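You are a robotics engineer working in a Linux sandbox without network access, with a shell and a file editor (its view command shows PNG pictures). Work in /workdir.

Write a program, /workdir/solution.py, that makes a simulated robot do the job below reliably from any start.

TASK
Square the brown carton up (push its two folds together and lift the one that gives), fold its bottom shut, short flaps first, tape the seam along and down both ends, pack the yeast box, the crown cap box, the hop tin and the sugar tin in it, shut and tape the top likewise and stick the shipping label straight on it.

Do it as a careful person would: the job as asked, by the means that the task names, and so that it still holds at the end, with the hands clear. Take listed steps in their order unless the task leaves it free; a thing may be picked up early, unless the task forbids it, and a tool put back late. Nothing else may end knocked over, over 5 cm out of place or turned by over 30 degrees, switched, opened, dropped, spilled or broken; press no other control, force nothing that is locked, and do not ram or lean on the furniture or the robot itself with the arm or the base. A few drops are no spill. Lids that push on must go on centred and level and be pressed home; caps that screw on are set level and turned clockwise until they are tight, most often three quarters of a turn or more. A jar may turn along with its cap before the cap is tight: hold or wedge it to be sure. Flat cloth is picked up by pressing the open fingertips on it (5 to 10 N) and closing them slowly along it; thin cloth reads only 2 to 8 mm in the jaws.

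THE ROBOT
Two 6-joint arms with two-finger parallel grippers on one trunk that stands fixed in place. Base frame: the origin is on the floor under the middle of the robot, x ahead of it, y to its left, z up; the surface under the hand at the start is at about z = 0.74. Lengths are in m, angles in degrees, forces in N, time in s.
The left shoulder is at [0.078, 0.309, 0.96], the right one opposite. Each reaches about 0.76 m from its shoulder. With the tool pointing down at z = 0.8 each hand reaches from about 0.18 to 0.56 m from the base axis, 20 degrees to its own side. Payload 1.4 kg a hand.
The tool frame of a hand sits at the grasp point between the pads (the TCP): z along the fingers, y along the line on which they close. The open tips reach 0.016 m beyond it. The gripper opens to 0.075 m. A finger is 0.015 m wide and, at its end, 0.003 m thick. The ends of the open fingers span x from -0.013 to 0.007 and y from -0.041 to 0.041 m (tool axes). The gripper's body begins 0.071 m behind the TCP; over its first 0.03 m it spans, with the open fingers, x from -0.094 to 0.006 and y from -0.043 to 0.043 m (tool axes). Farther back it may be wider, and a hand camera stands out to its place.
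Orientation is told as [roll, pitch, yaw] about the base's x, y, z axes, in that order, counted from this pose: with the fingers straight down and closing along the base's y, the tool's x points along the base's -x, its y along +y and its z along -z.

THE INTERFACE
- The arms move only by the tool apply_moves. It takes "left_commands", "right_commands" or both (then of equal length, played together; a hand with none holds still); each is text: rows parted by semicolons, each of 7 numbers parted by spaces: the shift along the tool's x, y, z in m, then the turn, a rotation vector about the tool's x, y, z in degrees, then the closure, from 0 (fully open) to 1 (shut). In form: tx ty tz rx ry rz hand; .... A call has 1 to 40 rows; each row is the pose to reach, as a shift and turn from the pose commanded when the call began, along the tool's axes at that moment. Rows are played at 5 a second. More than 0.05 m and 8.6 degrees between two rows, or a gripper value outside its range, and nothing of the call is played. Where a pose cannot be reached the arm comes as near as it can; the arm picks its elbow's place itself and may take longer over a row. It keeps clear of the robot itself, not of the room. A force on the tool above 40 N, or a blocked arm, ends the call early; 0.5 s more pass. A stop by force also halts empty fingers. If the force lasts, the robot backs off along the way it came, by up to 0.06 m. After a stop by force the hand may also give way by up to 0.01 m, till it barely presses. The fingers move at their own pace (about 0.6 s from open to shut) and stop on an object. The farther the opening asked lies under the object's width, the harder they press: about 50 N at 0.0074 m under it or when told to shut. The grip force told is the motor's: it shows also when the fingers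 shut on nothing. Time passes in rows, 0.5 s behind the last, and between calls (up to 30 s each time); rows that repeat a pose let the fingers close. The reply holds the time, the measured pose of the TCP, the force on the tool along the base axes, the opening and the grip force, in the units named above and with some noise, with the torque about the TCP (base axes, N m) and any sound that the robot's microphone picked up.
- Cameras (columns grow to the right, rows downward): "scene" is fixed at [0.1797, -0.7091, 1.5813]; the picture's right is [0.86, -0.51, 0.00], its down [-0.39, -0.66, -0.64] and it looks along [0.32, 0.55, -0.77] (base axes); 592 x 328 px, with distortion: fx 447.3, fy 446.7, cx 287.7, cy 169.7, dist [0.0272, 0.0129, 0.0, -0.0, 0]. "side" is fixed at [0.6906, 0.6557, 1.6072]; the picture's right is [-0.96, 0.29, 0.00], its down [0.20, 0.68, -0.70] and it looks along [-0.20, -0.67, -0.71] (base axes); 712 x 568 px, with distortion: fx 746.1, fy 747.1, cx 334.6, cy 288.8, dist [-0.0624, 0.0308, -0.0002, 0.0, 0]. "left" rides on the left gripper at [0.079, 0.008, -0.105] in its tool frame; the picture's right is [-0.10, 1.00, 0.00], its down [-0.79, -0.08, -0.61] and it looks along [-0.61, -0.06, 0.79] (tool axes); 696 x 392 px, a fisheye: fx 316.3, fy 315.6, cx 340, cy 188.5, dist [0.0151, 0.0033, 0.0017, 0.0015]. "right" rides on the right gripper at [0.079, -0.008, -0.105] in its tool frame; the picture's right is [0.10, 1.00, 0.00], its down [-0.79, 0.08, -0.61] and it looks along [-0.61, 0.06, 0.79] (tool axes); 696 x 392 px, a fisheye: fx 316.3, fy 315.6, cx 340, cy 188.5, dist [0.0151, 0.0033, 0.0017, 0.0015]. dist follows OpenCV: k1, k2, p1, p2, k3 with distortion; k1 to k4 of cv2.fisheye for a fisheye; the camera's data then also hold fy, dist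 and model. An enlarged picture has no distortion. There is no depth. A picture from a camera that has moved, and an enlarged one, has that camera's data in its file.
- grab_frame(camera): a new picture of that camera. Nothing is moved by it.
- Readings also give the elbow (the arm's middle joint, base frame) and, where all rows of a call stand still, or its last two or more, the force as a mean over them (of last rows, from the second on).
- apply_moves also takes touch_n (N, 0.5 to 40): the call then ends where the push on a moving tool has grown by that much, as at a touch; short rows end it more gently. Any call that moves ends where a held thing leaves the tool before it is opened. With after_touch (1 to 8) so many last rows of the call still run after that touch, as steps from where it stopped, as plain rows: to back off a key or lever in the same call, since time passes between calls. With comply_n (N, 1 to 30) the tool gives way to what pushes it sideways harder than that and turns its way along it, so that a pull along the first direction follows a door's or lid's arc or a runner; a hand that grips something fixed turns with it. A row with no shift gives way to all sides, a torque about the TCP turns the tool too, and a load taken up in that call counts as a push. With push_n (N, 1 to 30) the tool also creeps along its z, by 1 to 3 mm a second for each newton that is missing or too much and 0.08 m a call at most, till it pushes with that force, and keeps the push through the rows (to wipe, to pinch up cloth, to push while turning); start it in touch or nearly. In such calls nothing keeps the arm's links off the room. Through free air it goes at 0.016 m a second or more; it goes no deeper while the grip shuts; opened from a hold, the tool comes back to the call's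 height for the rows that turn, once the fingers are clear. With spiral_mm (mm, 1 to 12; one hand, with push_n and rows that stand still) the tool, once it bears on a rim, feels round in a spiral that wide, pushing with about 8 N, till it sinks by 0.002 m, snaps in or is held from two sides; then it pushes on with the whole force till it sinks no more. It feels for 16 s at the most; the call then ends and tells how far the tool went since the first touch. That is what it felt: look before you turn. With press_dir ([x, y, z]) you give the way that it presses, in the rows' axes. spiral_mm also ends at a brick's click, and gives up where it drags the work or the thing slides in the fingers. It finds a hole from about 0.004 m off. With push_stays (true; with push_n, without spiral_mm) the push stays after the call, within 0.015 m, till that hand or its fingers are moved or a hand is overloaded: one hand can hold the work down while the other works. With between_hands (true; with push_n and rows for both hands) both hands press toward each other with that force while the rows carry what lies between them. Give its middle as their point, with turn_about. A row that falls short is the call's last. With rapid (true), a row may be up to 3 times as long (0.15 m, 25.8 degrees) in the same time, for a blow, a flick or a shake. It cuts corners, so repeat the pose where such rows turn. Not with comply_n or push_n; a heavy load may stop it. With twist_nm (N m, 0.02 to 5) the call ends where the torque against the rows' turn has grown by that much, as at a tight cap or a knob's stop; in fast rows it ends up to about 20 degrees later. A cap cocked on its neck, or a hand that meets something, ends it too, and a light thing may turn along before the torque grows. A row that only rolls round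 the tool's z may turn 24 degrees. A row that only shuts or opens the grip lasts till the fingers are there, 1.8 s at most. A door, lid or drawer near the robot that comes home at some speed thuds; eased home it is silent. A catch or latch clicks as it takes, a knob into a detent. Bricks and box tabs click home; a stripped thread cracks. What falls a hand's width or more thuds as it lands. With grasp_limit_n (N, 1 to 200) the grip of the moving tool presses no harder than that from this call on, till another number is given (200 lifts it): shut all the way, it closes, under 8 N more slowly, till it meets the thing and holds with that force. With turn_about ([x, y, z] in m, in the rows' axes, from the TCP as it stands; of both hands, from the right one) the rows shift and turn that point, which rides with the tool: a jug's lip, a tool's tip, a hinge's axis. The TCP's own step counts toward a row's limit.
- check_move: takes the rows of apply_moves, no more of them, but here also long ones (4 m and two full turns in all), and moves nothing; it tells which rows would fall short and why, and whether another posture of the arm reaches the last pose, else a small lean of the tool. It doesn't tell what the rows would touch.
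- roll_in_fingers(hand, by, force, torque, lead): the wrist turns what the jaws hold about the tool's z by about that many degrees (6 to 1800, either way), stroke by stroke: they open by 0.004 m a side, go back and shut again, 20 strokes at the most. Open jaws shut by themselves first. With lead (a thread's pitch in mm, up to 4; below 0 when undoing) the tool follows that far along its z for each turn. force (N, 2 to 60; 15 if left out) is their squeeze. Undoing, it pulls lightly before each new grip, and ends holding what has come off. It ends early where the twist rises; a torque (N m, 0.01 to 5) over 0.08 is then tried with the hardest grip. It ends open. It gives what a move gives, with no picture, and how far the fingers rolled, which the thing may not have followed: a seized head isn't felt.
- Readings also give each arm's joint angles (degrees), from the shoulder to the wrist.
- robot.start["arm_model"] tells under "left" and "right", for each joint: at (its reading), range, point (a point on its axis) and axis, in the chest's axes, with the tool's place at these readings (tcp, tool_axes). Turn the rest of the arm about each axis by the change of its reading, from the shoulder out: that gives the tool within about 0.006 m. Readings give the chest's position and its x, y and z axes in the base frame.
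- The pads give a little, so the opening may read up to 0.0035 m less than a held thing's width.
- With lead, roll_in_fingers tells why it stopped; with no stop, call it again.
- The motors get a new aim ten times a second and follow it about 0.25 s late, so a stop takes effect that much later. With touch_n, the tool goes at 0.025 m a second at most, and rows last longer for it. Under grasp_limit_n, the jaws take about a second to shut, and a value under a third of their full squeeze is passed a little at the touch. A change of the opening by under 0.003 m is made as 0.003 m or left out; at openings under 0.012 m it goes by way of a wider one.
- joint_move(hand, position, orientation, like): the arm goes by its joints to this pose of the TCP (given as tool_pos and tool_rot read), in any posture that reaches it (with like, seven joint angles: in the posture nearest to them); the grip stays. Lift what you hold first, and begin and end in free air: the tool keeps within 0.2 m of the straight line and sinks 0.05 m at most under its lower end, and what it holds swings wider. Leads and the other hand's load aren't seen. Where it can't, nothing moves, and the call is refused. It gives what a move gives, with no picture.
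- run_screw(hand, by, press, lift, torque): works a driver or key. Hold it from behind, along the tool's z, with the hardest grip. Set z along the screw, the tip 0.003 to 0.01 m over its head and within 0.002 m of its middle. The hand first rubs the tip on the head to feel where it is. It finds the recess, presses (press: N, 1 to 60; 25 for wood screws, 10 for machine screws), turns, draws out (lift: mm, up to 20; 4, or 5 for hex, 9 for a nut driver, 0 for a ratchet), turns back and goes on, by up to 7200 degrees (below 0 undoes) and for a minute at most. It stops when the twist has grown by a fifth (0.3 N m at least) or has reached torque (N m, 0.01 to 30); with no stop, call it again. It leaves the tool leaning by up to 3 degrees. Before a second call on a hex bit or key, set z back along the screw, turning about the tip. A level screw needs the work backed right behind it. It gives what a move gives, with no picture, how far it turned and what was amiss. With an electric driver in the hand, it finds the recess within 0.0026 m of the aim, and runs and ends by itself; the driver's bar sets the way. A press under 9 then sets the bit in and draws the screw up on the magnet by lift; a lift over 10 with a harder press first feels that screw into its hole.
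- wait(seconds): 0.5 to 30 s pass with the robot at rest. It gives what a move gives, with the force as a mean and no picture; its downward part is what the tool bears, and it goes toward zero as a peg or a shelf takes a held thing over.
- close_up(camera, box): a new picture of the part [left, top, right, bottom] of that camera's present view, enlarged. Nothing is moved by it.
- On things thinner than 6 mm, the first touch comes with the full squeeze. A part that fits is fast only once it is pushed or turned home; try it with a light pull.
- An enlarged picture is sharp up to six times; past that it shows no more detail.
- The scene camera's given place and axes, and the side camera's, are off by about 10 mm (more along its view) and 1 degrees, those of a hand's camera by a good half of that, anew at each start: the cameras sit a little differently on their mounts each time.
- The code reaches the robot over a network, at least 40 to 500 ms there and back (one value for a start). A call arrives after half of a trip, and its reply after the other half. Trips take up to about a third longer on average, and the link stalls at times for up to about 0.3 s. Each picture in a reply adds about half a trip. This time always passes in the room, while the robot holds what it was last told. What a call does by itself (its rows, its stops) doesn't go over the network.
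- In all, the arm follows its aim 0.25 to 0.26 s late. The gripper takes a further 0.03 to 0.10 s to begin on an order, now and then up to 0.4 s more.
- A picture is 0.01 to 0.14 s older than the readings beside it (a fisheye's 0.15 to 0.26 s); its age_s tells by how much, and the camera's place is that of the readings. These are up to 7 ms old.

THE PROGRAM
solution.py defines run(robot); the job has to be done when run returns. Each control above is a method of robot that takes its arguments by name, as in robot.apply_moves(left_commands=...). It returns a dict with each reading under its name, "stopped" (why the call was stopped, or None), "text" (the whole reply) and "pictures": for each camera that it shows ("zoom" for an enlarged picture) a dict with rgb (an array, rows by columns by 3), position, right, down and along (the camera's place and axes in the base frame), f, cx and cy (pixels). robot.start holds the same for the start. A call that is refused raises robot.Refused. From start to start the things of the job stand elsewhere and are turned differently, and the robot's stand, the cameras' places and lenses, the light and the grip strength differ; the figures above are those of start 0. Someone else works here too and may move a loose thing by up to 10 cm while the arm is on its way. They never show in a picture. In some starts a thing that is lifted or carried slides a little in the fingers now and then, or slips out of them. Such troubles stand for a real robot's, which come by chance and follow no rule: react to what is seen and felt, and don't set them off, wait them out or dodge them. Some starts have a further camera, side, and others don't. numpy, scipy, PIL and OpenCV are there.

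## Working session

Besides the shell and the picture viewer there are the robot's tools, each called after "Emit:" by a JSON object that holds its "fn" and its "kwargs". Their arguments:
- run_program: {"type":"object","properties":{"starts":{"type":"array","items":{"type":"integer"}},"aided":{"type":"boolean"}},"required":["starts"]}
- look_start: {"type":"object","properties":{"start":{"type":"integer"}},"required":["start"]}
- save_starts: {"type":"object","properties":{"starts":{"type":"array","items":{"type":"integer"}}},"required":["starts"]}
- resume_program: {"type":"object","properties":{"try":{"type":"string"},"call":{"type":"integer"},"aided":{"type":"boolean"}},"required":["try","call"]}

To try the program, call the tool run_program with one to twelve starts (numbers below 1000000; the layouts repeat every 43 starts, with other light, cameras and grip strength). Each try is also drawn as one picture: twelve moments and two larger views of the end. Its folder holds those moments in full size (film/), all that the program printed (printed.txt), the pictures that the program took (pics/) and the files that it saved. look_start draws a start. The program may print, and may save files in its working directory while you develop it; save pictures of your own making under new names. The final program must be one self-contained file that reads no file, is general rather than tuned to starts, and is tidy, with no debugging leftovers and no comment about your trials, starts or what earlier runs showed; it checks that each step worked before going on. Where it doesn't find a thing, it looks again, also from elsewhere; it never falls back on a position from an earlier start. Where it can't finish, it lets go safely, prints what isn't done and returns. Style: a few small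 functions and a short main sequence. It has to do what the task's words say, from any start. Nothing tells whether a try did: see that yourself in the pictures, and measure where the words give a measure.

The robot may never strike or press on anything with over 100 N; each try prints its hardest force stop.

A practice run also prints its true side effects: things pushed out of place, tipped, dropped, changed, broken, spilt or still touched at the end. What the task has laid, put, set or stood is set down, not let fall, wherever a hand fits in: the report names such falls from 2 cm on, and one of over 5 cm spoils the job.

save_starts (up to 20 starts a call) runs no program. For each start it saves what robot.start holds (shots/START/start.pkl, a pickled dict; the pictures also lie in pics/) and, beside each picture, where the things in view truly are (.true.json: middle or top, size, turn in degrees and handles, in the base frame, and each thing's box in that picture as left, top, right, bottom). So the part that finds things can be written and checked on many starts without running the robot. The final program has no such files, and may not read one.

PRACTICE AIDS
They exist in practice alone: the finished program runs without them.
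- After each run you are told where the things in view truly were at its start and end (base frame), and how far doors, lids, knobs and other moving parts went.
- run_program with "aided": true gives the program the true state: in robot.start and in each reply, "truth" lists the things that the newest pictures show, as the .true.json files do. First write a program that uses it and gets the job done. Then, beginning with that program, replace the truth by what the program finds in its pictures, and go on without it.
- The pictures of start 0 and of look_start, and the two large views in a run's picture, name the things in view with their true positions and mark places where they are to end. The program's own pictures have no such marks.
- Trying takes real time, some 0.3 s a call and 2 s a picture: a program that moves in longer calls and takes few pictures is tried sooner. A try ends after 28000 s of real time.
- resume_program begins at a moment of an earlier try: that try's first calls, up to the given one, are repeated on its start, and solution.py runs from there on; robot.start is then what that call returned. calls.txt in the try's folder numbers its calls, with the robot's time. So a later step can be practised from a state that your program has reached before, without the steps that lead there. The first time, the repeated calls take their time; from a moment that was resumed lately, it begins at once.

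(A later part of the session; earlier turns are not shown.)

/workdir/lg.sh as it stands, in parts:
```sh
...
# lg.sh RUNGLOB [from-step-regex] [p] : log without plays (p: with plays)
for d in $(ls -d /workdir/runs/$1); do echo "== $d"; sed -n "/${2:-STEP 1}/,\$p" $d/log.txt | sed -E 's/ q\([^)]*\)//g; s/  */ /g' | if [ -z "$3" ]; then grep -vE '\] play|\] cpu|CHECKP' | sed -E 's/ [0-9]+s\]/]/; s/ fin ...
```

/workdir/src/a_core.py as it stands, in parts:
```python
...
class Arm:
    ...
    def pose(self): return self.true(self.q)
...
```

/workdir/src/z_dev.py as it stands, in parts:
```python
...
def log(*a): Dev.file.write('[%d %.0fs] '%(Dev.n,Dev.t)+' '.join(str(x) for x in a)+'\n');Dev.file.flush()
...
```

```bash
cd /workdir; cat > tr.sh <<'E'
#!/bin/bash
# tr.sh RUNGLOB : troubles
for d in $(ls -d /workdir/runs/$1); do echo "== ${d##*_}: $(awk '/STEP/{s=$4} /TROUBLE/{sub(/ *[0-9]+s\] TROUBLE/,"]");gsub(/; the commanded pose.*|\(the readings.*|stopped in row [0-9]+ /,"");printf "%s S%s; ",$0,s} /DONE/{printf "DONE"}' $d/log.txt | sed 's/the //g')"; done
E
chmod +x tr.sh; ./tr.sh '070*'
```

```text
== start46: [396] (right hand): force on tool passed its limit at 40 N  S11; [517] label was not found again S14; [549] label was not found again S14; [581] label was not found again S14; [613] label was not found again S14; [645] label was not found again S14; 
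== start49: [123] a long flap was missed S2; [504] tape does not lie all along seam S12; DONE
== start50: [168] long flaps did not stay folded S5; [193] a long flap was missed S5; [239] carton was not found again S5; [265] carton was not found again S5; [291] carton was not found again S5; 
== start56: [433] tape does not lie all along seam S12; DONE
== start63: [372] (left hand): force on tool passed its limit at 40 N  S9; [376] (left hand): force on tool passed its limit at 40 N  S9; [380] (left hand): force on tool passed its limit at 40 N  S9; [384] (left hand): force on tool passed its limit at 40 N  S9; [412] (left hand): force on tool passed its limit at 40 N  S9; [417] (left hand): force on tool passed its limit at 40 N  S9; [421] (left hand): force on tool passed its limit at 40 N  S9; [434] (left hand): force on tool passed its limit at 40 N  S9; 
== start67: [206] tape gun does not stay in its place S6; [234] tape gun does not stay in its place S6; [323] FORCED retape S6; [610] tape does not lie all along seam S12; [683] tape does not lie all along seam S12; [756] tape does not lie all along seam S12; [829] tape does not lie all along seam S12; [902] tape does not lie all along seam S12; 
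== start68: [463] tape does not lie all along seam S12; [536] tape does not lie all along seam S12; [615] tape does not lie all along seam S12; [688] tape does not lie all along seam S12; [761] tape does not lie all along seam S12; 
== start70: [107] carton was not found again S2; [133] carton was not found again S2; [159] carton was not found again S2; [185] carton was not found again S2; [211] carton was not found again S2; 
== start74: [460] tape does not lie all along seam S12; DONE
== start75: [222] tape does not lie all along seam S6; [295] tape does not lie all along seam S6; [368] tape does not lie all along seam S6; [441] tape does not lie all along seam S6; [514] tape does not lie all along seam S6; 
== start79: [266] FORCED retape S6; DONE
== start85: [202] tape gun does not stay in its place S6; [230] tape gun does not stay in its place S6; [258] handle of tape gun was missed S6; [438] (left hand): held thing left tool S9; [604] (right hand): held thing left tool S13; [635] tape gun was not found again S13; [666] tape gun does not stay in its place S13; [697] tape gun does not stay in its place S13; [728] tape gun does not stay in its place S13; 
```

```bash
cd /workdir; for s in 49 56 67 68 74 75 79 46 85 63; do echo "== $s"; grep -hE '\] (tape|stuck) ' runs/070_start$s/log.txt | sed -E 's/ [0-9]+s\]/]/; s/0\.([0-9]{2})[0-9]*/.\1/g; s/True/T/g; s/False/F/g; s/  */ /g' | paste - - | head -4; done; sed -n '/STEP 12/,$p' runs/070_start68/log.txt | grep -E 'roller|slide' | sed -E 's/ [0-9]+s\]/]/; s/  */ /g' | paste - - | head -26
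```

```text
== 49
[281] stuck (T, T, T)	[291] tape [.20 .15 .16 .16 .15 .15 .14 .13 .24 .24]
[494] stuck (T, F, T)	[504] tape [ .21 .07 -.00 -.00 -.00 -0. .00 -.00 -.00 .00]
[569] stuck (T, T, T)	[579] tape [.21 .16 .16 .16 .16 .16 .15 .14 .24 .24]
== 56
[212] stuck (T, T, T)	[223] tape [.19 .15 .15 .15 .16 .16 .16 .15 .24 .23]
[422] stuck (T, T, T)	[433] tape [.16 .13 .13 .14 .15 .15 .16 .16 .00 .00]
[498] stuck (T, T, T)	[509] tape [.17 .13 .13 .14 .15 .15 .15 .16 .21 .20]
== 67
[313] stuck (T, T, T)	[323] tape [.19 .14 .14 .15 .15 .14 .14 .12 .25 .24]
[390] stuck (T, T, T)	[400] tape [.17 .15 .14 .15 .15 .15 .15 .13 .26 .24]
[600] stuck (T, T, T)	[610] tape [.10 .14 .14 .14 .15 .15 .14 .13 .00 .00]
[673] stuck (T, T, T)	[683] tape [ .10 .14 .14 .14 .15 .16 .15 .14 -0. .00]
== 68
[243] stuck (T, T, T)	[253] tape [.17 .15 .16 .16 .16 .17 .16 .14 .23 .22]
[453] stuck (T, T, T)	[463] tape [ 0.1 .14 .14 .15 .17 .17 .17 .15 .00 -.00]
[526] stuck (T, T, F)	[536] tape [.11 .14 .14 .15 .17 .16 .16 .15 .01 .00]
[605] stuck (T, T, F)	[615] tape [.10 .14 .15 .16 .16 .16 .16 .15 .00 .00]
== 74
[234] stuck (T, T, T)	[244] tape [.19 .15 .15 .15 .16 .15 .16 .14 .23 .22]
[449] stuck (F, F, F)	[460] tape [ .05 .01 .01 .02 -.04 -.07 .08 .01 -0. .00]
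[525] stuck (T, T, T)	[535] tape [.19 .14 .14 .15 .15 .16 .14 .14 .23 .22]
== 75
[212] stuck (T, T, T)	[222] tape [.19 .16 .16 .15 .15 .15 .15 .14 .00 .00]
[285] stuck (T, T, F)	[295] tape [.18 .15 .16 .16 .14 .16 .14 .14 .00 .00]
[358] stuck (T, T, T)	[368] tape [ .18 .16 .15 .15 .15 .16 .15 .13 -.00 -.00]
[431] stuck (T, T, T)	[441] tape [.18 .16 .15 .15 .16 .15 .15 .13 .00 .00]
== 79
[256] stuck (T, T, T)	[266] tape [.17 .14 .14 .15 .15 .15 .16 .15 .24 .23]
[333] stuck (T, T, T)	[343] tape [.17 .14 .14 .15 .15 .14 .14 .14 .25 .24 ]
[544] stuck (T, T, T)	[554] tape [.12 .14 .14 .15 .16 .16 .17 .17 .24 .23]
== 46
[239] stuck (T, T, T)	[249] tape [.19 .17 .17 .17 .17 .16 .16 .15 .23 .21]
[480] stuck (T, T, T)	[491] tape [.16 .15 .16 .16 .17 .17 .17 .15 .20 .19]
== 85
[339] stuck (T, T, T)	[349] tape [.20 .16 .16 .14 .15 .16 .14 .14 .24 .23]
[582] stuck (T, T, T)	[592] tape [.22 .14 .14 .14 .15 .14 .14 .14 .25 .23]
== 63
[261] stuck (T, T, T)	[271] tape [.21 .16 .16 .15 .15 .14 .14 .11 .25 .25]
[425] slide [ 2.6 -1.4 1.8] 0.65	[426] roller (-146 3 -40) []
[427] slide [-0.1 -1.4 -0.6] 0.65	[428] roller (-137 -2 -43) ['rip']
[429] slide [-0.2 -0.7 -0.4] 0.65	[430] roller (-137 0 -9) ['rip', 'rip']
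[431] slide [-0.3 -0.4 -0.4] 0.65	[432] roller (-149 1 20) ['rip', 'rip']
[433] slide [-0.3 -0.6 -0.7] 0.65	[434] roller (-107 -4 13) ['rip']
[435] slide [-0.1 -0.8 -0.5] 0.65	[436] roller (-55 2 9) ['rip', 'rip']
[441] slide [-0.1 -1. -0.2] 0.65	[442] roller (36 0 9) ['rip', 'rip', 'rip', 'rip']
[443] slide [ 0.2 -1. 1.6] 0.65	[444] roller (115 0 10) ['rip', 'rip', 'rip', 'rip', 'rip', 'rip']
[445] slide [ 0.2 -1.3 0.9] 0.65	[446] roller (147 2 12) ['rip', 'rip', 'rip', 'rip', 'rip', 'rip']
[447] slide [ 0.2 -1.6 0.7] 0.65	[448] roller (125 -14 17) []
[450] slide [ 0.2 -1.2 0.2] 0.65	[451] roller (61 32 14) ['snap']
[498] slide [-0.3 -1.6 -0. ] 0.62	[499] roller (-145 2 -42) []
[500] slide [-0.1 -1.6 0.3] 0.67	[501] roller (-136 -3 -42) ['rip']
[502] slide [-0.5 -0.6 -0.1] 0.62	[503] roller (-136 -1 -10) ['rip', 'rip']
[504] slide [-0.6 -0.5 -0.5] 0.62	[505] roller (-147 3 18) ['rip', 'rip']
[506] slide [-0.7 -0.5 -1. ] 0.67	[507] roller (-108 -5 11) ['rip']
[508] slide [-0.5 -0.6 -0.8] 0.62	[509] roller (-56 -1 9) ['rip', 'rip']
[514] slide [-0.4 -0.9 -0.4] 0.67	[515] roller (35 -1 8) ['rip', 'rip', 'rip', 'rip']
[516] slide [-0.4 -0.8 0.8] 0.62	[517] roller (113 0 9) ['rip', 'rip', 'rip', 'rip', 'rip', 'rip']
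[518] slide [-0.5 -0.8 -0.7] 0.61	[519] roller (148 1 11) ['rip', 'rip', 'rip', 'rip', 'rip', 'rip']
[520] slide [-0.2 -1.3 0.2] 0.62	[521] roller (124 -14 17) []
[523] slide [-0.2 -1.2 0.1] 0.67	[524] roller (58 32 14) ['snap']
[571] slide [ 1.9 -1.6 1.8] 0.65	[572] roller (-145 1 -40) []
[573] slide [-0. -1.4 -0.1] 0.65	[574] roller (-136 -4 -40) ['rip']
[575] slide [-0. -0.5 0.4] 0.65	[576] roller (-136 -1 -12) ['rip', 'rip']
[577] slide [-0.1 -0.4 0.3] 0.65	[578] roller (-149 1 18) ['rip', 'rip']
```

```bash
cd /workdir && wc -l src/*.py && cat src/g_tape.py
```

```text
  186 src/a_core.py
  278 src/b_vision.py
   61 src/c_survey.py
   69 src/d_goods.py
   82 src/e_square.py
   77 src/f_flaps.py
  108 src/g_tape.py
   58 src/h_pack.py
   36 src/y_main.py
   96 src/z_dev.py
 1051 total
'## The tape gun'
'# Grips on the handle: the fetching ones suit the gun where it lies at first.'
FETCHING_GRIPS=[shift(-.19,.029,-.006)@ry(-pitch)@DOWN for pitch in(35,25,15)]
TAPING_GRIP=shift(-.188,.029,-.004)@ry(-15)@rz(180)@DOWN
def carrying(job,G,force=(0,0,0)):
    """The right hand's aim for the gun to be at G, its roller pushing with that force."""
    return job.right.loaded(G@job.gun.grip,force,G[:3,3],((0,0,Gun.WEIGHT),move(G,Gun.MIDDLE)))
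def over_gun(place,grip):
    """Where the hand waits over that grip, with all of the gun in view."""
    return place@Gun.LYING@shift(.05*(grip[0,0]>0),0,.1)@grip
def take_gun(job,grip):
    arm,gun=job.right,job.gun
    job.hover(gun,lambda:{arm:[(M,.2) for M in over(arm,over_gun(gun.frame,grip))]},'right');G=gun.frame@Gun.LYING
    job.go({arm:[raised(G@grip,.04),G@grip]},speed=.08,hold=1);need(.015<job.grip(arm)<.028,'the handle of the tape gun was missed');gun.grip=grip
    if gun.home is None: gun.home=gun.frame
    job.go({arm:[carrying(job,raised(G,z)) for z in(.01,.1)]},speed=.08,hold=1)
def lay_gun(job,place):
    arm,gun,G=job.right,job.gun,place@Gun.LYING;M,lookout=G@gun.grip,over_gun(place,gun.grip)
    job.go({arm:[carrying(job,raised(G,z)) for z in(.1,.02)]},hold=1);job.go({arm:[carrying(job,G),M]},speed=.05,hold=1)
    gun.grip,gun.values=None,np.r_[place[:2,3],heading(place)];job.go({arm:[(None,.2),None,raised(M,.06),lookout]},hold=1);job.stayed(gun,'right')
def gun_grip(job,*places):
    """The grip that is most comfortable at all these places of the gun."""
    clutter=job.clutter(job.gun)
    return max([*FETCHING_GRIPS,TAPING_GRIP],key=lambda grip:min(roominess(job.right,clutter,place@Gun.LYING@grip) for place in places))
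def move_gun(job,place): take_gun(job,gun_grip(job,job.gun.frame,place));lay_gun(job,place)
def park_gun(job):
    """Have the gun lie where the right hand can take it for taping, clear of the work."""
    gun=job.gun;home=gun.frame if gun.home is None else gun.home;clutter=job.clutter(gun,job.carton);grips=TAPING_GRIP,gun_grip(job,home)
    rim=(-.294,.018,0),(-.294,.04,0),(-.14,.095,0),(-.07,.1,0),(.012,.03,0),(.012,-.017,0)
    def room(place,grips=grips,slack=0):
        G=spot(*place)@Gun.LYING;points=move(G,rim);hands=[G@grip for grip in grips]
        gaps=job.bench(0,-.225)[1,3]-points[:,1].max(),points[:,1].min()-home[1,3]+.085,move(G,Gun.MIDDLE)[0]-job.table.near-.03
        return min(job.right.ease(*hands,*[raised(M,.1) for M in hands])/500,min(gaps)+slack,distance(np.vstack([points,*[move(M,HAND_POINTS) for M in hands]]),clutter))
    if room(gun.values,[TAPING_GRIP],.03)>0: return
    place=max(grid(np.arange(.33,.56,.02),np.arange(-.52,-.24,.02),np.arange(30,91,7.5)),key=room);log('park',place,room(place))
    need(room(place)>0,'there is no room to turn the tape gun');move_gun(job,spot(*place))
def return_gun(job):
    gun=job.gun
    for _ in range(3):
        if gun.home is None or all(apart(gun.frame,gun.home)<(.025,12)): return
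        move_gun(job,gun.home)
    raise Trouble('the tape gun is not back in its place')
def regard_gun(job):
    """See by the roll of tape how the gun sits in the fingers, as it may slide in them."""
    view,=job.look('right');roll=view.arm.true(view.q)@inv(job.gun.grip)@Gun.ROLL
    slide,_,agree=fit([view],lambda d:blocks(*drum(roll@shift(*d),.053,.024,10)),(0,0,0),(.01,.003,.01),'vivid',('dull',),(40,20,10,4));log('   slide',(slide*1000).round(1),'%.2f'%agree)
    if agree>.35 and np.linalg.norm(slide)>.003: job.gun.grip=shift(-slide[0],0,-slide[2])@job.gun.grip

'## Taping'
'# How far down the ends the roller goes.'
LOW=-.044
def over_seam(job,along,z,slope):
    """The gun with its roller at that place over the middle of the carton's top, and its handle rising at that slope."""
    return job.carton.top@shift(along,0,z)@axes((-cos(slope),0,-sin(slope)),(-sin(slope),0,cos(slope)),(0,1,0))
def rolling(job,along,z,slope,ahead=0,down=0): return carrying(job,over_seam(job,along,z,slope),job.carton.frame[:3,:3]@(ahead,0,-down))
def roll(job,*way,speed=.05,hold=1):
    """Lead the roller through points given as for `rolling`; tells how far along and how high it got."""
    regard_gun(job);job.go({job.right:[rolling(job,*point) for point in way]},speed=speed,hold=hold)
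    at=(inv(job.carton.top)@job.right.pose@inv(job.gun.grip))[:3,3];log('   roller',mm(at),job.heard);return at[[0,2]]
def hold_shut(job):
    """Press both long flaps down with the open fingertips of the left hand."""
    arm,carton=job.left,job.carton
    def press(z,force): return arm.loaded(carton.top@tip((.075,0,z),leaning(35,0,180)),(0,0,-force))
    job.go({arm:[(press(.09,0),.05),press(.055,0)]},hold=1)
    job.go({arm:[(press(.04,4),.05),(press(.028,12),.25),(press(.014,14),.38),(press(0,17),.45)]},speed=.05,hold=2)
    carton.values[[4,6]]=90;job.stayed(carton,'left','scene')
def steadying(job,along=0,down=0):
    """The left hand's aim for its shut fingertips to press on the top beside the seam."""
    return job.left.loaded(job.carton.top@tip((0,-.068,0),leaning(8,-18,180)),job.carton.frame[:3,:3]@(along,0,-down))
def tape_far_end(job):
    """Feel for the far end and roll up it; tells whether the tape was heard to come off the roll."""
    job.heard=[];wall,_=roll(job,(-.125,LOW,85))
    roll(job,(wall,LOW,85,4),(wall,LOW,85,8),hold=2);roll(job,(wall,0,85,8));stuck=job.heard.count('rip')>1
    roll(job,(wall,0,83),(wall-.005,.025,80),speed=.08);return stuck
def tape_top(job):
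    """Roll along the seam; once the tape holds the flaps, the left hand makes way. Tells whether the strip stayed whole."""
    left=job.left;job.heard=[];_,top=roll(job,(-.1,.025,80),(-.1,0,80),speed=.08)
    roll(job,(-.1,top,80,1,4),(-.09,top,80,1,8),(-.06,top,80,1,8),hold=2);snap('top');beside=steadying(job)
    job.go({left:[left.pose,shift(-.01,.01,.02)@left.pose]},speed=.08);job.go({left:(shift(*job.carton.frame[:3,:3]@(.06,-.02,.03))@beside,1)})
    job.go({left:[raised(beside,.02),beside,steadying(job,0,14)]},speed=.1,hold=1)
    for point in(.03,top,55,1,8),(.11,top,40,1,8): roll(job,point,speed=.06)
    roll(job,(.115,top,38),(.15,top+.003,35),(.15,-.012,35),speed=.08);return job.heard.count('rip')>2 and 'snap' not in job.heard
def tape_near_end(job):
    """Roll down the near end and tip the gun till its blade cuts the tape; tells whether the tape was heard to come off the roll."""
    job.heard=[];wall,_=roll(job,(.125,-.012,35))
    job.go({job.right:rolling(job,wall,-.015,35,-5),job.left:steadying(job,3,18)},speed=.06,hold=1)
    roll(job,(wall,-.02,35,-9),(wall,LOW,35,-9),speed=.04,hold=2);snap('near')
    for slope in 44,52,60:
        if 'snap' not in job.heard: roll(job,(wall,LOW,slope,-8,1),speed=.04,hold=2)
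    job.go({job.right:[rolling(job,.145,LOW,55),rolling(job,.18,.04,55)],job.left:steadying(job,0,15)},speed=.1);return 'rip' in job.heard
def run_tape(job):
    """Lay one strip up the far end, along the seam and down the near end; tells for each part whether it stuck."""
    left,right=job.left,job.right;aside=shift(0,-.1,.02)@over_seam(job,-.17,.01,85)
    halfway=placed((.45,-.22,job.carton.top[2,3]+.075),between(job.gun.frame@Gun.LYING,aside,.5))
    job.go({right:[carrying(job,halfway),carrying(job,aside),rolling(job,-.165,0,85),rolling(job,-.16,LOW,85)]},hold=1)
    stuck=tape_far_end(job),tape_top(job),tape_near_end(job);log('stuck',stuck)
    job.go({right:[carrying(job,shift(*.16*job.carton.frame[:3,1])@over_seam(job,.1,.06,55)),carrying(job,halfway)]})
    job.go({left:[left.pose,shift(0,.02,.05)@left.pose]});return stuck
def tape_seen(job):
    """Whether the seam and the near end are more orange than the card beside them."""
    carton=job.carton
    job.go({job.left:(carton.top@tip((.15,-.02,.07),leaning(30,-10,180)),0)},hold=1);job.stayed(carton,'left','scene');view,=job.look('left')
    strip=np.array([(x,0,0) for x in np.linspace(-.11,.11,8)]+[(.124,0,-z) for z in(.012,.03)])
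    middle,sides=([view.see('warmth',move(carton.top,strip+(0,k*y,0))) for k in(1,-1)] for y in(.01,.045))
    log('tape',np.mean(middle,0)-np.mean(sides,0));return min(np.mean(middle,0)-np.mean(sides,0))>.04
def tape_seam(job):
    park_gun(job);job.inspect();hold_shut(job);take_gun(job,TAPING_GRIP);stuck=run_tape(job);lay_gun(job,job.gun.frame)
    need(tape_seen(job),'the tape does not lie all along the seam');need(stuck[0],'the tape did not stick to the far end')
```

```bash
cd /workdir && cat src/a_core.py
```

```text
"""Square up a carton, tape its bottom, pack it, tape its top and label it, with two arms."""
import re
from collections import namedtuple
from itertools import product
import cv2
import numpy as np
from scipy import ndimage
from scipy.optimize import lsq_linear
from scipy.spatial.transform import Rotation

class Trouble(Exception):
    """A step did not come out as it should."""
def need(condition,what):
    if not condition: raise Trouble(what)

'## Poses'
TABLE=.74
DEG=np.pi/180
DOWN=np.diag((-1.,1.,-1.,1.))
def shift(x=0.,y=0.,z=0.):
    M=np.eye(4);M[:3,3]=x,y,z;return M
def turn(vector):
    """The turn by a rotation vector (radians)."""
    M=np.eye(4);M[:3,:3]=cv2.Rodrigues(np.asarray(vector,float))[0];return M
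def rx(degrees): return turn((degrees*DEG,0,0))
def ry(degrees): return turn((0,degrees*DEG,0))
def rz(degrees): return turn((0,0,degrees*DEG))
def rotvec(M): return Rotation.from_matrix(M[:3,:3]).as_rotvec()
def axes(x,y,z):
    M=np.eye(4);M[:3,:3]=np.array((x,y,z),float).T;return M
def inv(M): return np.linalg.inv(M)
def nudge(d): return shift(*d[:3])@turn(d[3:6])
def move(M,points): return np.asarray(points,float)@M[:3,:3].T+M[:3,3]
def unit(v): return np.asarray(v,float)/np.linalg.norm(v,axis=-1,keepdims=True)
def cos(degrees): return np.cos(np.multiply(degrees,DEG))
def sin(degrees): return np.sin(np.multiply(degrees,DEG))
def wrap(degrees,period=360): return (degrees+period/2)%period-period/2
def spot(x,y,heading=0.):
    """A frame on the table."""
    return shift(x,y,TABLE)@rz(heading)
def heading(M): return np.arctan2(M[1,0],M[0,0])/DEG
def placed(point,M):
    """The axes of M, at another point."""
    return shift(*(point-M[:3,3]))@M
def raised(M,z): return shift(z=z)@M
def between(A,B,t): return placed(A[:3,3]+t*(B[:3,3]-A[:3,3]),A@turn(t*rotvec(inv(A)@B)))
def apart(A,B): return np.array((np.linalg.norm(A[:3,3]-B[:3,3]),np.linalg.norm(rotvec(inv(A)@B))/DEG))
def tip(point,M,at=(0,0,.016)):
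    """The tool pose with the axes of M that has its point `at` (the fingertips) on `point`."""
    return placed(point-M[:3,:3]@at,M)
def leaning(lean_x,lean_y,yaw=0):
    """Tool axes for a hand that stands off its tips by these angles along x and y; the jaws close along y, turned by yaw."""
    z=-unit((np.tan(lean_x*DEG),np.tan(lean_y*DEG),1));x=unit(np.cross(rz(yaw)[:3,1],z))
    return axes(x,np.cross(z,x),z)

'## The arms'
LIMITS=DEG*np.array(((-148,173),(-88,118),(2,175),(-88,88),(2,178),(-118,118)))
UPPER,FORE,CRANK,WRIST,HAND=.264,.2523,.2404,.074,np.array((.044,0,.1664))
SERVO=1/np.array((80,80,80,12,12,12))
FLEX=DEG*np.array((.07,.07,.07,.35,.35,.35))
'# What the readings miss: six joint offsets, the place and turn of the camera on its mount, and of the arm on its stand.'
ERROR_MEAN=np.r_[DEG*np.array((0,.3,.1,0,0,0)),np.zeros(6),0,0,-.002,0,-1.1*DEG,0]
ERROR_SPREAD=np.r_[DEG*np.array((.2,.4,.4,2.5,2,4.5)),.003,.005,.009,[.6*DEG]*3,.011,.007,.003,[.35*DEG]*3]
def shoulder(side): return np.array((.06,.3*side,.96))
def chain(side,q):
    """The tool's pose at the joint angles q, and a point and an axis for each joint."""
    base=turn((0,0,-side*q[0]));out,across,up=base[:3,:3].T;points=[shoulder(side),shoulder(side)+.02*out]
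    for length,a in((UPPER,q[1]),(FORE,q[1]+q[2]-CRANK),(WRIST,q[1:4].sum())): points.append(points[-1]+length*(np.sin(a)*out+np.cos(a)*up))
    M=base@turn((0,q[1:4].sum()-np.pi,0))@DOWN@turn((side*(np.pi/2-q[4]),0,0));fifth=-side*M[:3,0];M=M@turn((0,0,-side*q[5]))
    return placed(points[4]+M[:3,:3]@HAND,M),np.array(points+points[4:]),np.array((-side*up,across,across,across,fifth,-side*M[:3,2]))
def solve(side,M):
    """The joint angles for a tool pose, whatever the joints' limits."""
    x,y,z=M[:3,:3].T;w=M[:3,3]-M[:3,:3]@HAND-shoulder(side);bearing=np.arctan2(w[1],w[0]);c,s=np.cos(bearing),np.sin(bearing)
    pitch=np.arctan2(-z[2],z[0]*c+z[1]*s);r=np.hypot(w[0],w[1])-.02-WRIST*np.cos(pitch);h=w[2]+WRIST*np.sin(pitch)
    bend=np.arccos(np.clip((r*r+h*h-UPPER**2-FORE**2)/(2*UPPER*FORE),-1,1))
    second=np.arctan2(r,h)-np.arctan2(FORE*np.sin(bend),UPPER+FORE*np.cos(bend));x0=-np.array((np.sin(pitch)*c,np.sin(pitch)*s,np.cos(pitch)))
    return np.array((-side*bearing,second,bend+CRANK,wrap(pitch-second-bend-CRANK+np.pi/2,2*np.pi),np.arccos(np.clip(side*(z[0]*s-z[1]*c),-1,1)),side*np.arctan2(x0@y,x0@x)))
def sag(side,q):
    """How far the joints give under the arm's own weight."""
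    M,P,A=chain(side,q);masses=np.array(((P[1]+P[2])/2,(P[2]+P[3])/2,P[4]+.22*M[:3,2]))
    weight=np.array(((0,0,0),(12,12,5),(0,12,5),(0,0,5),(0,0,5),(0,0,5)));lever=weight@masses-weight.sum(1)[:,None]*P
    return FLEX*(lever[:,0]*A[:,1]-lever[:,1]*A[:,0])
class Arm:
    """One arm. Its poses are true ones; `order` turns them into poses as the robot reads them."""
    def __init__(self,name,side,start):
        self.name,self.side,self.closure=name,side,0.
        self.read(start);self.sent=self.reading;self.mount=inv(self.reading)@stated_pose(start['pictures'][name]);self.correct(ERROR_MEAN)
    def read(self,reply):
        turned=Rotation.from_euler('xyz',reply[self.name+'_tool_rot'],degrees=True)
        self.reading=shift(*reply[self.name+'_tool_pos'])@turn(turned.as_rotvec())@DOWN
        self.q=DEG*np.delete(reply[self.name+'_joint angles'],2);self.gap=reply[self.name+'_finger_gap']
    def correct(self,errors):
        self.errors=errors;self.base=shift(*shoulder(self.side))@nudge(errors[12:])@shift(*-shoulder(self.side))
    def true(self,q): return self.base@chain(self.side,q+self.errors[:6]+sag(self.side,q))[0]
    def camera(self,q): return self.true(q)@self.mount@nudge(self.errors[6:12])
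    @property
    def pose(self): return self.true(self.q)
    @property
    def aim(self): return self.true(solve(self.side,self.sent))
    def ease(self,*poses,wrist=12):
        """By how many degrees the tightest joint stays within its range at these poses; the wrist should stay that far from its end."""
        q=np.array([solve(self.side,inv(self.base)@M) for M in poses])-self.errors[:6]
        low=np.maximum(LIMITS[:,0],DEG*np.array((-90,-90,25,-90,wrist,-120)))
        return min((q-low).min(),(np.minimum(LIMITS[:,1],168*DEG)-q).min())/DEG
    def joints(self,M):
        """The motors' angles for the pose M; at a joint's limit the hand keeps its place and turns a little."""
        M=inv(self.base)@M;q=solve(self.side,M);slack=self.errors[:6]+sag(self.side,q);q=q-slack
        low,high=LIMITS[:,0]+DEG*np.array((2,2,18,2,2,2)),LIMITS[:,1]-2*DEG
        for _ in range(12):
            q=np.clip(q,low,high);now,P,A=chain(self.side,q+slack);miss=np.r_[M[:3,3]-now[:3,3],.04*rotvec(M@inv(now))]
            if miss@miss<1e-8: break
            step=lsq_linear(np.c_[np.cross(A,now[:3,3]-P),.04*A].T,miss,(np.maximum(low-q,-.2),np.minimum(high-q,.2)),'bvls').x;q=q+step
            if abs(step).max()<.002: break
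        return np.clip(q,low,high)
    def order(self,M): return chain(self.side,self.joints(M))[0]
    def within(self,M):
        """The pose M (as read), or the nearest one that the joints allow."""
        q=solve(self.side,M)
        return M if np.all((q>LIMITS[:,0]+DEG)&(q<LIMITS[:,1]-DEG)) else self.order(self.true(q))
    def loaded(self,M,force,at=None,*more):
        """The pose to aim at so that the soft arm stands at M while it exerts forces at points (the fingertips if none is given)."""
        q=self.joints(M);_,P,A=chain(self.side,q);loads=[(force,move(M,(0,0,.012)) if at is None else at),*more]
        return self.true(q+(SERVO+FLEX)*sum(np.cross(A,point-P)@np.asarray(f,float) for f,point in loads))
    def line(self,A,B):
        """Poses (as read) along the straight way from A to B; wide turns go the way that the joints allow."""
        if apart(A,B)[1]<50: return [A,B]
        a,b=solve(self.side,A),solve(self.side,B)
        return [A,*(placed(between(A,B,t)[:3,3],chain(self.side,a+t*(b-a))[0]) for t in np.arange(1,8)/8),B]
def along(line,t):
    i=min(int(t*(len(line)-1)),len(line)-2);return between(line[i],line[i+1],t*(len(line)-1)-i)
def paced(lines,speed,spin):
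    """Rows along each arm's line, equally many for all, and none longer than a row may be."""
    seconds=max((apart(A,B)*(len(line)-1)/(speed,spin)).max() for line in lines.values() for A,B in zip(line,line[1:]))
    count=max(1,int(np.ceil(5*seconds-.01)))
    for _ in range(4):
        rows={arm:[arm.within(along(line,(k+1)/count)) for k in range(count)] for arm,line in lines.items()}
        excess=max((apart(A,B)/(.049,8.5)).max() for arm,way in rows.items() for A,B in zip([lines[arm][0],*way],way))
        if excess<=1: break
        count=int(count*excess)+1
    return rows
class Body:
    """The robot's two arms and its cameras."""
    def __init__(self,robot):
        self.robot=robot;self.arms=self.left,self.right=Arm('left',1,robot.start),Arm('right',-1,robot.start)
        self.scene=stated_pose(robot.start['pictures']['scene']);self.heard=[]
        self.casts={name:colour_cast(picture) for name,picture in robot.start['pictures'].items()}
    def grip(self,arm,limit=200):
        """Shut a hand; gives the width of what it holds."""
        self.go({arm:(None,1)},hold=2 if limit==200 else 5,grasp_limit_n=limit);return arm.gap
    def note(self,reply):
        for arm in self.arms: arm.read(reply)
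        self.heard+=re.findall(r'\w+',' '.join(re.findall(r'heard: (.*)',reply['text'])))
        return reply
    def wait(self,seconds): self.note(self.robot.wait(seconds=seconds))
    def play(self,tracks,**options):
        """Send rows of (pose as read, closure) for one arm or both; a stop that was not asked for is trouble."""
        for arm,rows in tracks.items():
            steps=[(inv(arm.sent)@M,closure) for M,closure in rows]
            options[arm.name+'_commands']=';'.join(' '.join('%.5f'%v for v in(*D[:3,3],*rotvec(D)/DEG,c)) for D,c in steps)
        reply=self.note(self.robot.apply_moves(**options));row=re.search(r'stopped in row (\d+)',reply['text'])
        for arm,rows in tracks.items(): arm.sent,arm.closure=rows[int(row.group(1))-1 if row else -1]
        for arm in self.arms:
            if reply['stopped'] or arm.name+' hand out of reach' in reply['text']: arm.sent=arm.reading
        need(not reply['stopped'] or 'touch_n' in options,reply['stopped'])
    def jump(self,arm,M):
        """Move through free air by the joints, which also puts the arm's aim right after a stop."""
        M=arm.order(M);turned=Rotation.from_rotvec(rotvec(M@DOWN)).as_euler('xyz',degrees=True)
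        self.note(self.robot.joint_move(hand=arm.name,position=M[:3,3].tolist(),orientation=turned.tolist()));arm.sent=M
    def go(self,ways,speed=.22,spin=40,hold=0,**options):
        """Move arms through waypoints, in step. A waypoint is a pose or (pose, closure); None stands for no change."""
        ways={arm:way if isinstance(way,list) else [way] for arm,way in ways.items()};tracks={arm:[(arm.sent,arm.closure)] for arm in ways}
        for i in range(max(map(len,ways.values()))):
            lines,closures={},{}
            for arm,way in ways.items():
                point=way[min(i,len(way)-1)];M,closure=point if isinstance(point,tuple) else (point,None);A,was=tracks[arm][-1]
                lines[arm],closures[arm]=arm.line(A,A if M is None else arm.order(M)),was if closure is None else closure
            for arm,poses in paced(lines,speed,spin).items(): tracks[arm]+=[(M,closures[arm]) for M in poses]
        tracks={arm:rows[1:]+rows[-1:]*hold for arm,rows in tracks.items()}
        for first in range(0,max(map(len,tracks.values())),40): self.play({arm:rows[first:first+40] for arm,rows in tracks.items()},**options)
    def look(self,*cameras):
        """New pictures from the named cameras (all, if none is named), placed where they truly are."""
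        views=[]
        for name in cameras or('left','right','scene'):
            picture=self.robot.grab_frame(camera=name)['pictures'][name];arm={'left':self.left,'right':self.right}.get(name)
            q=arm and solve(arm.side,stated_pose(picture)@inv(arm.mount));views.append(View(picture,self.casts[name],arm.camera(q) if arm else self.scene,arm,q))
        return views
```

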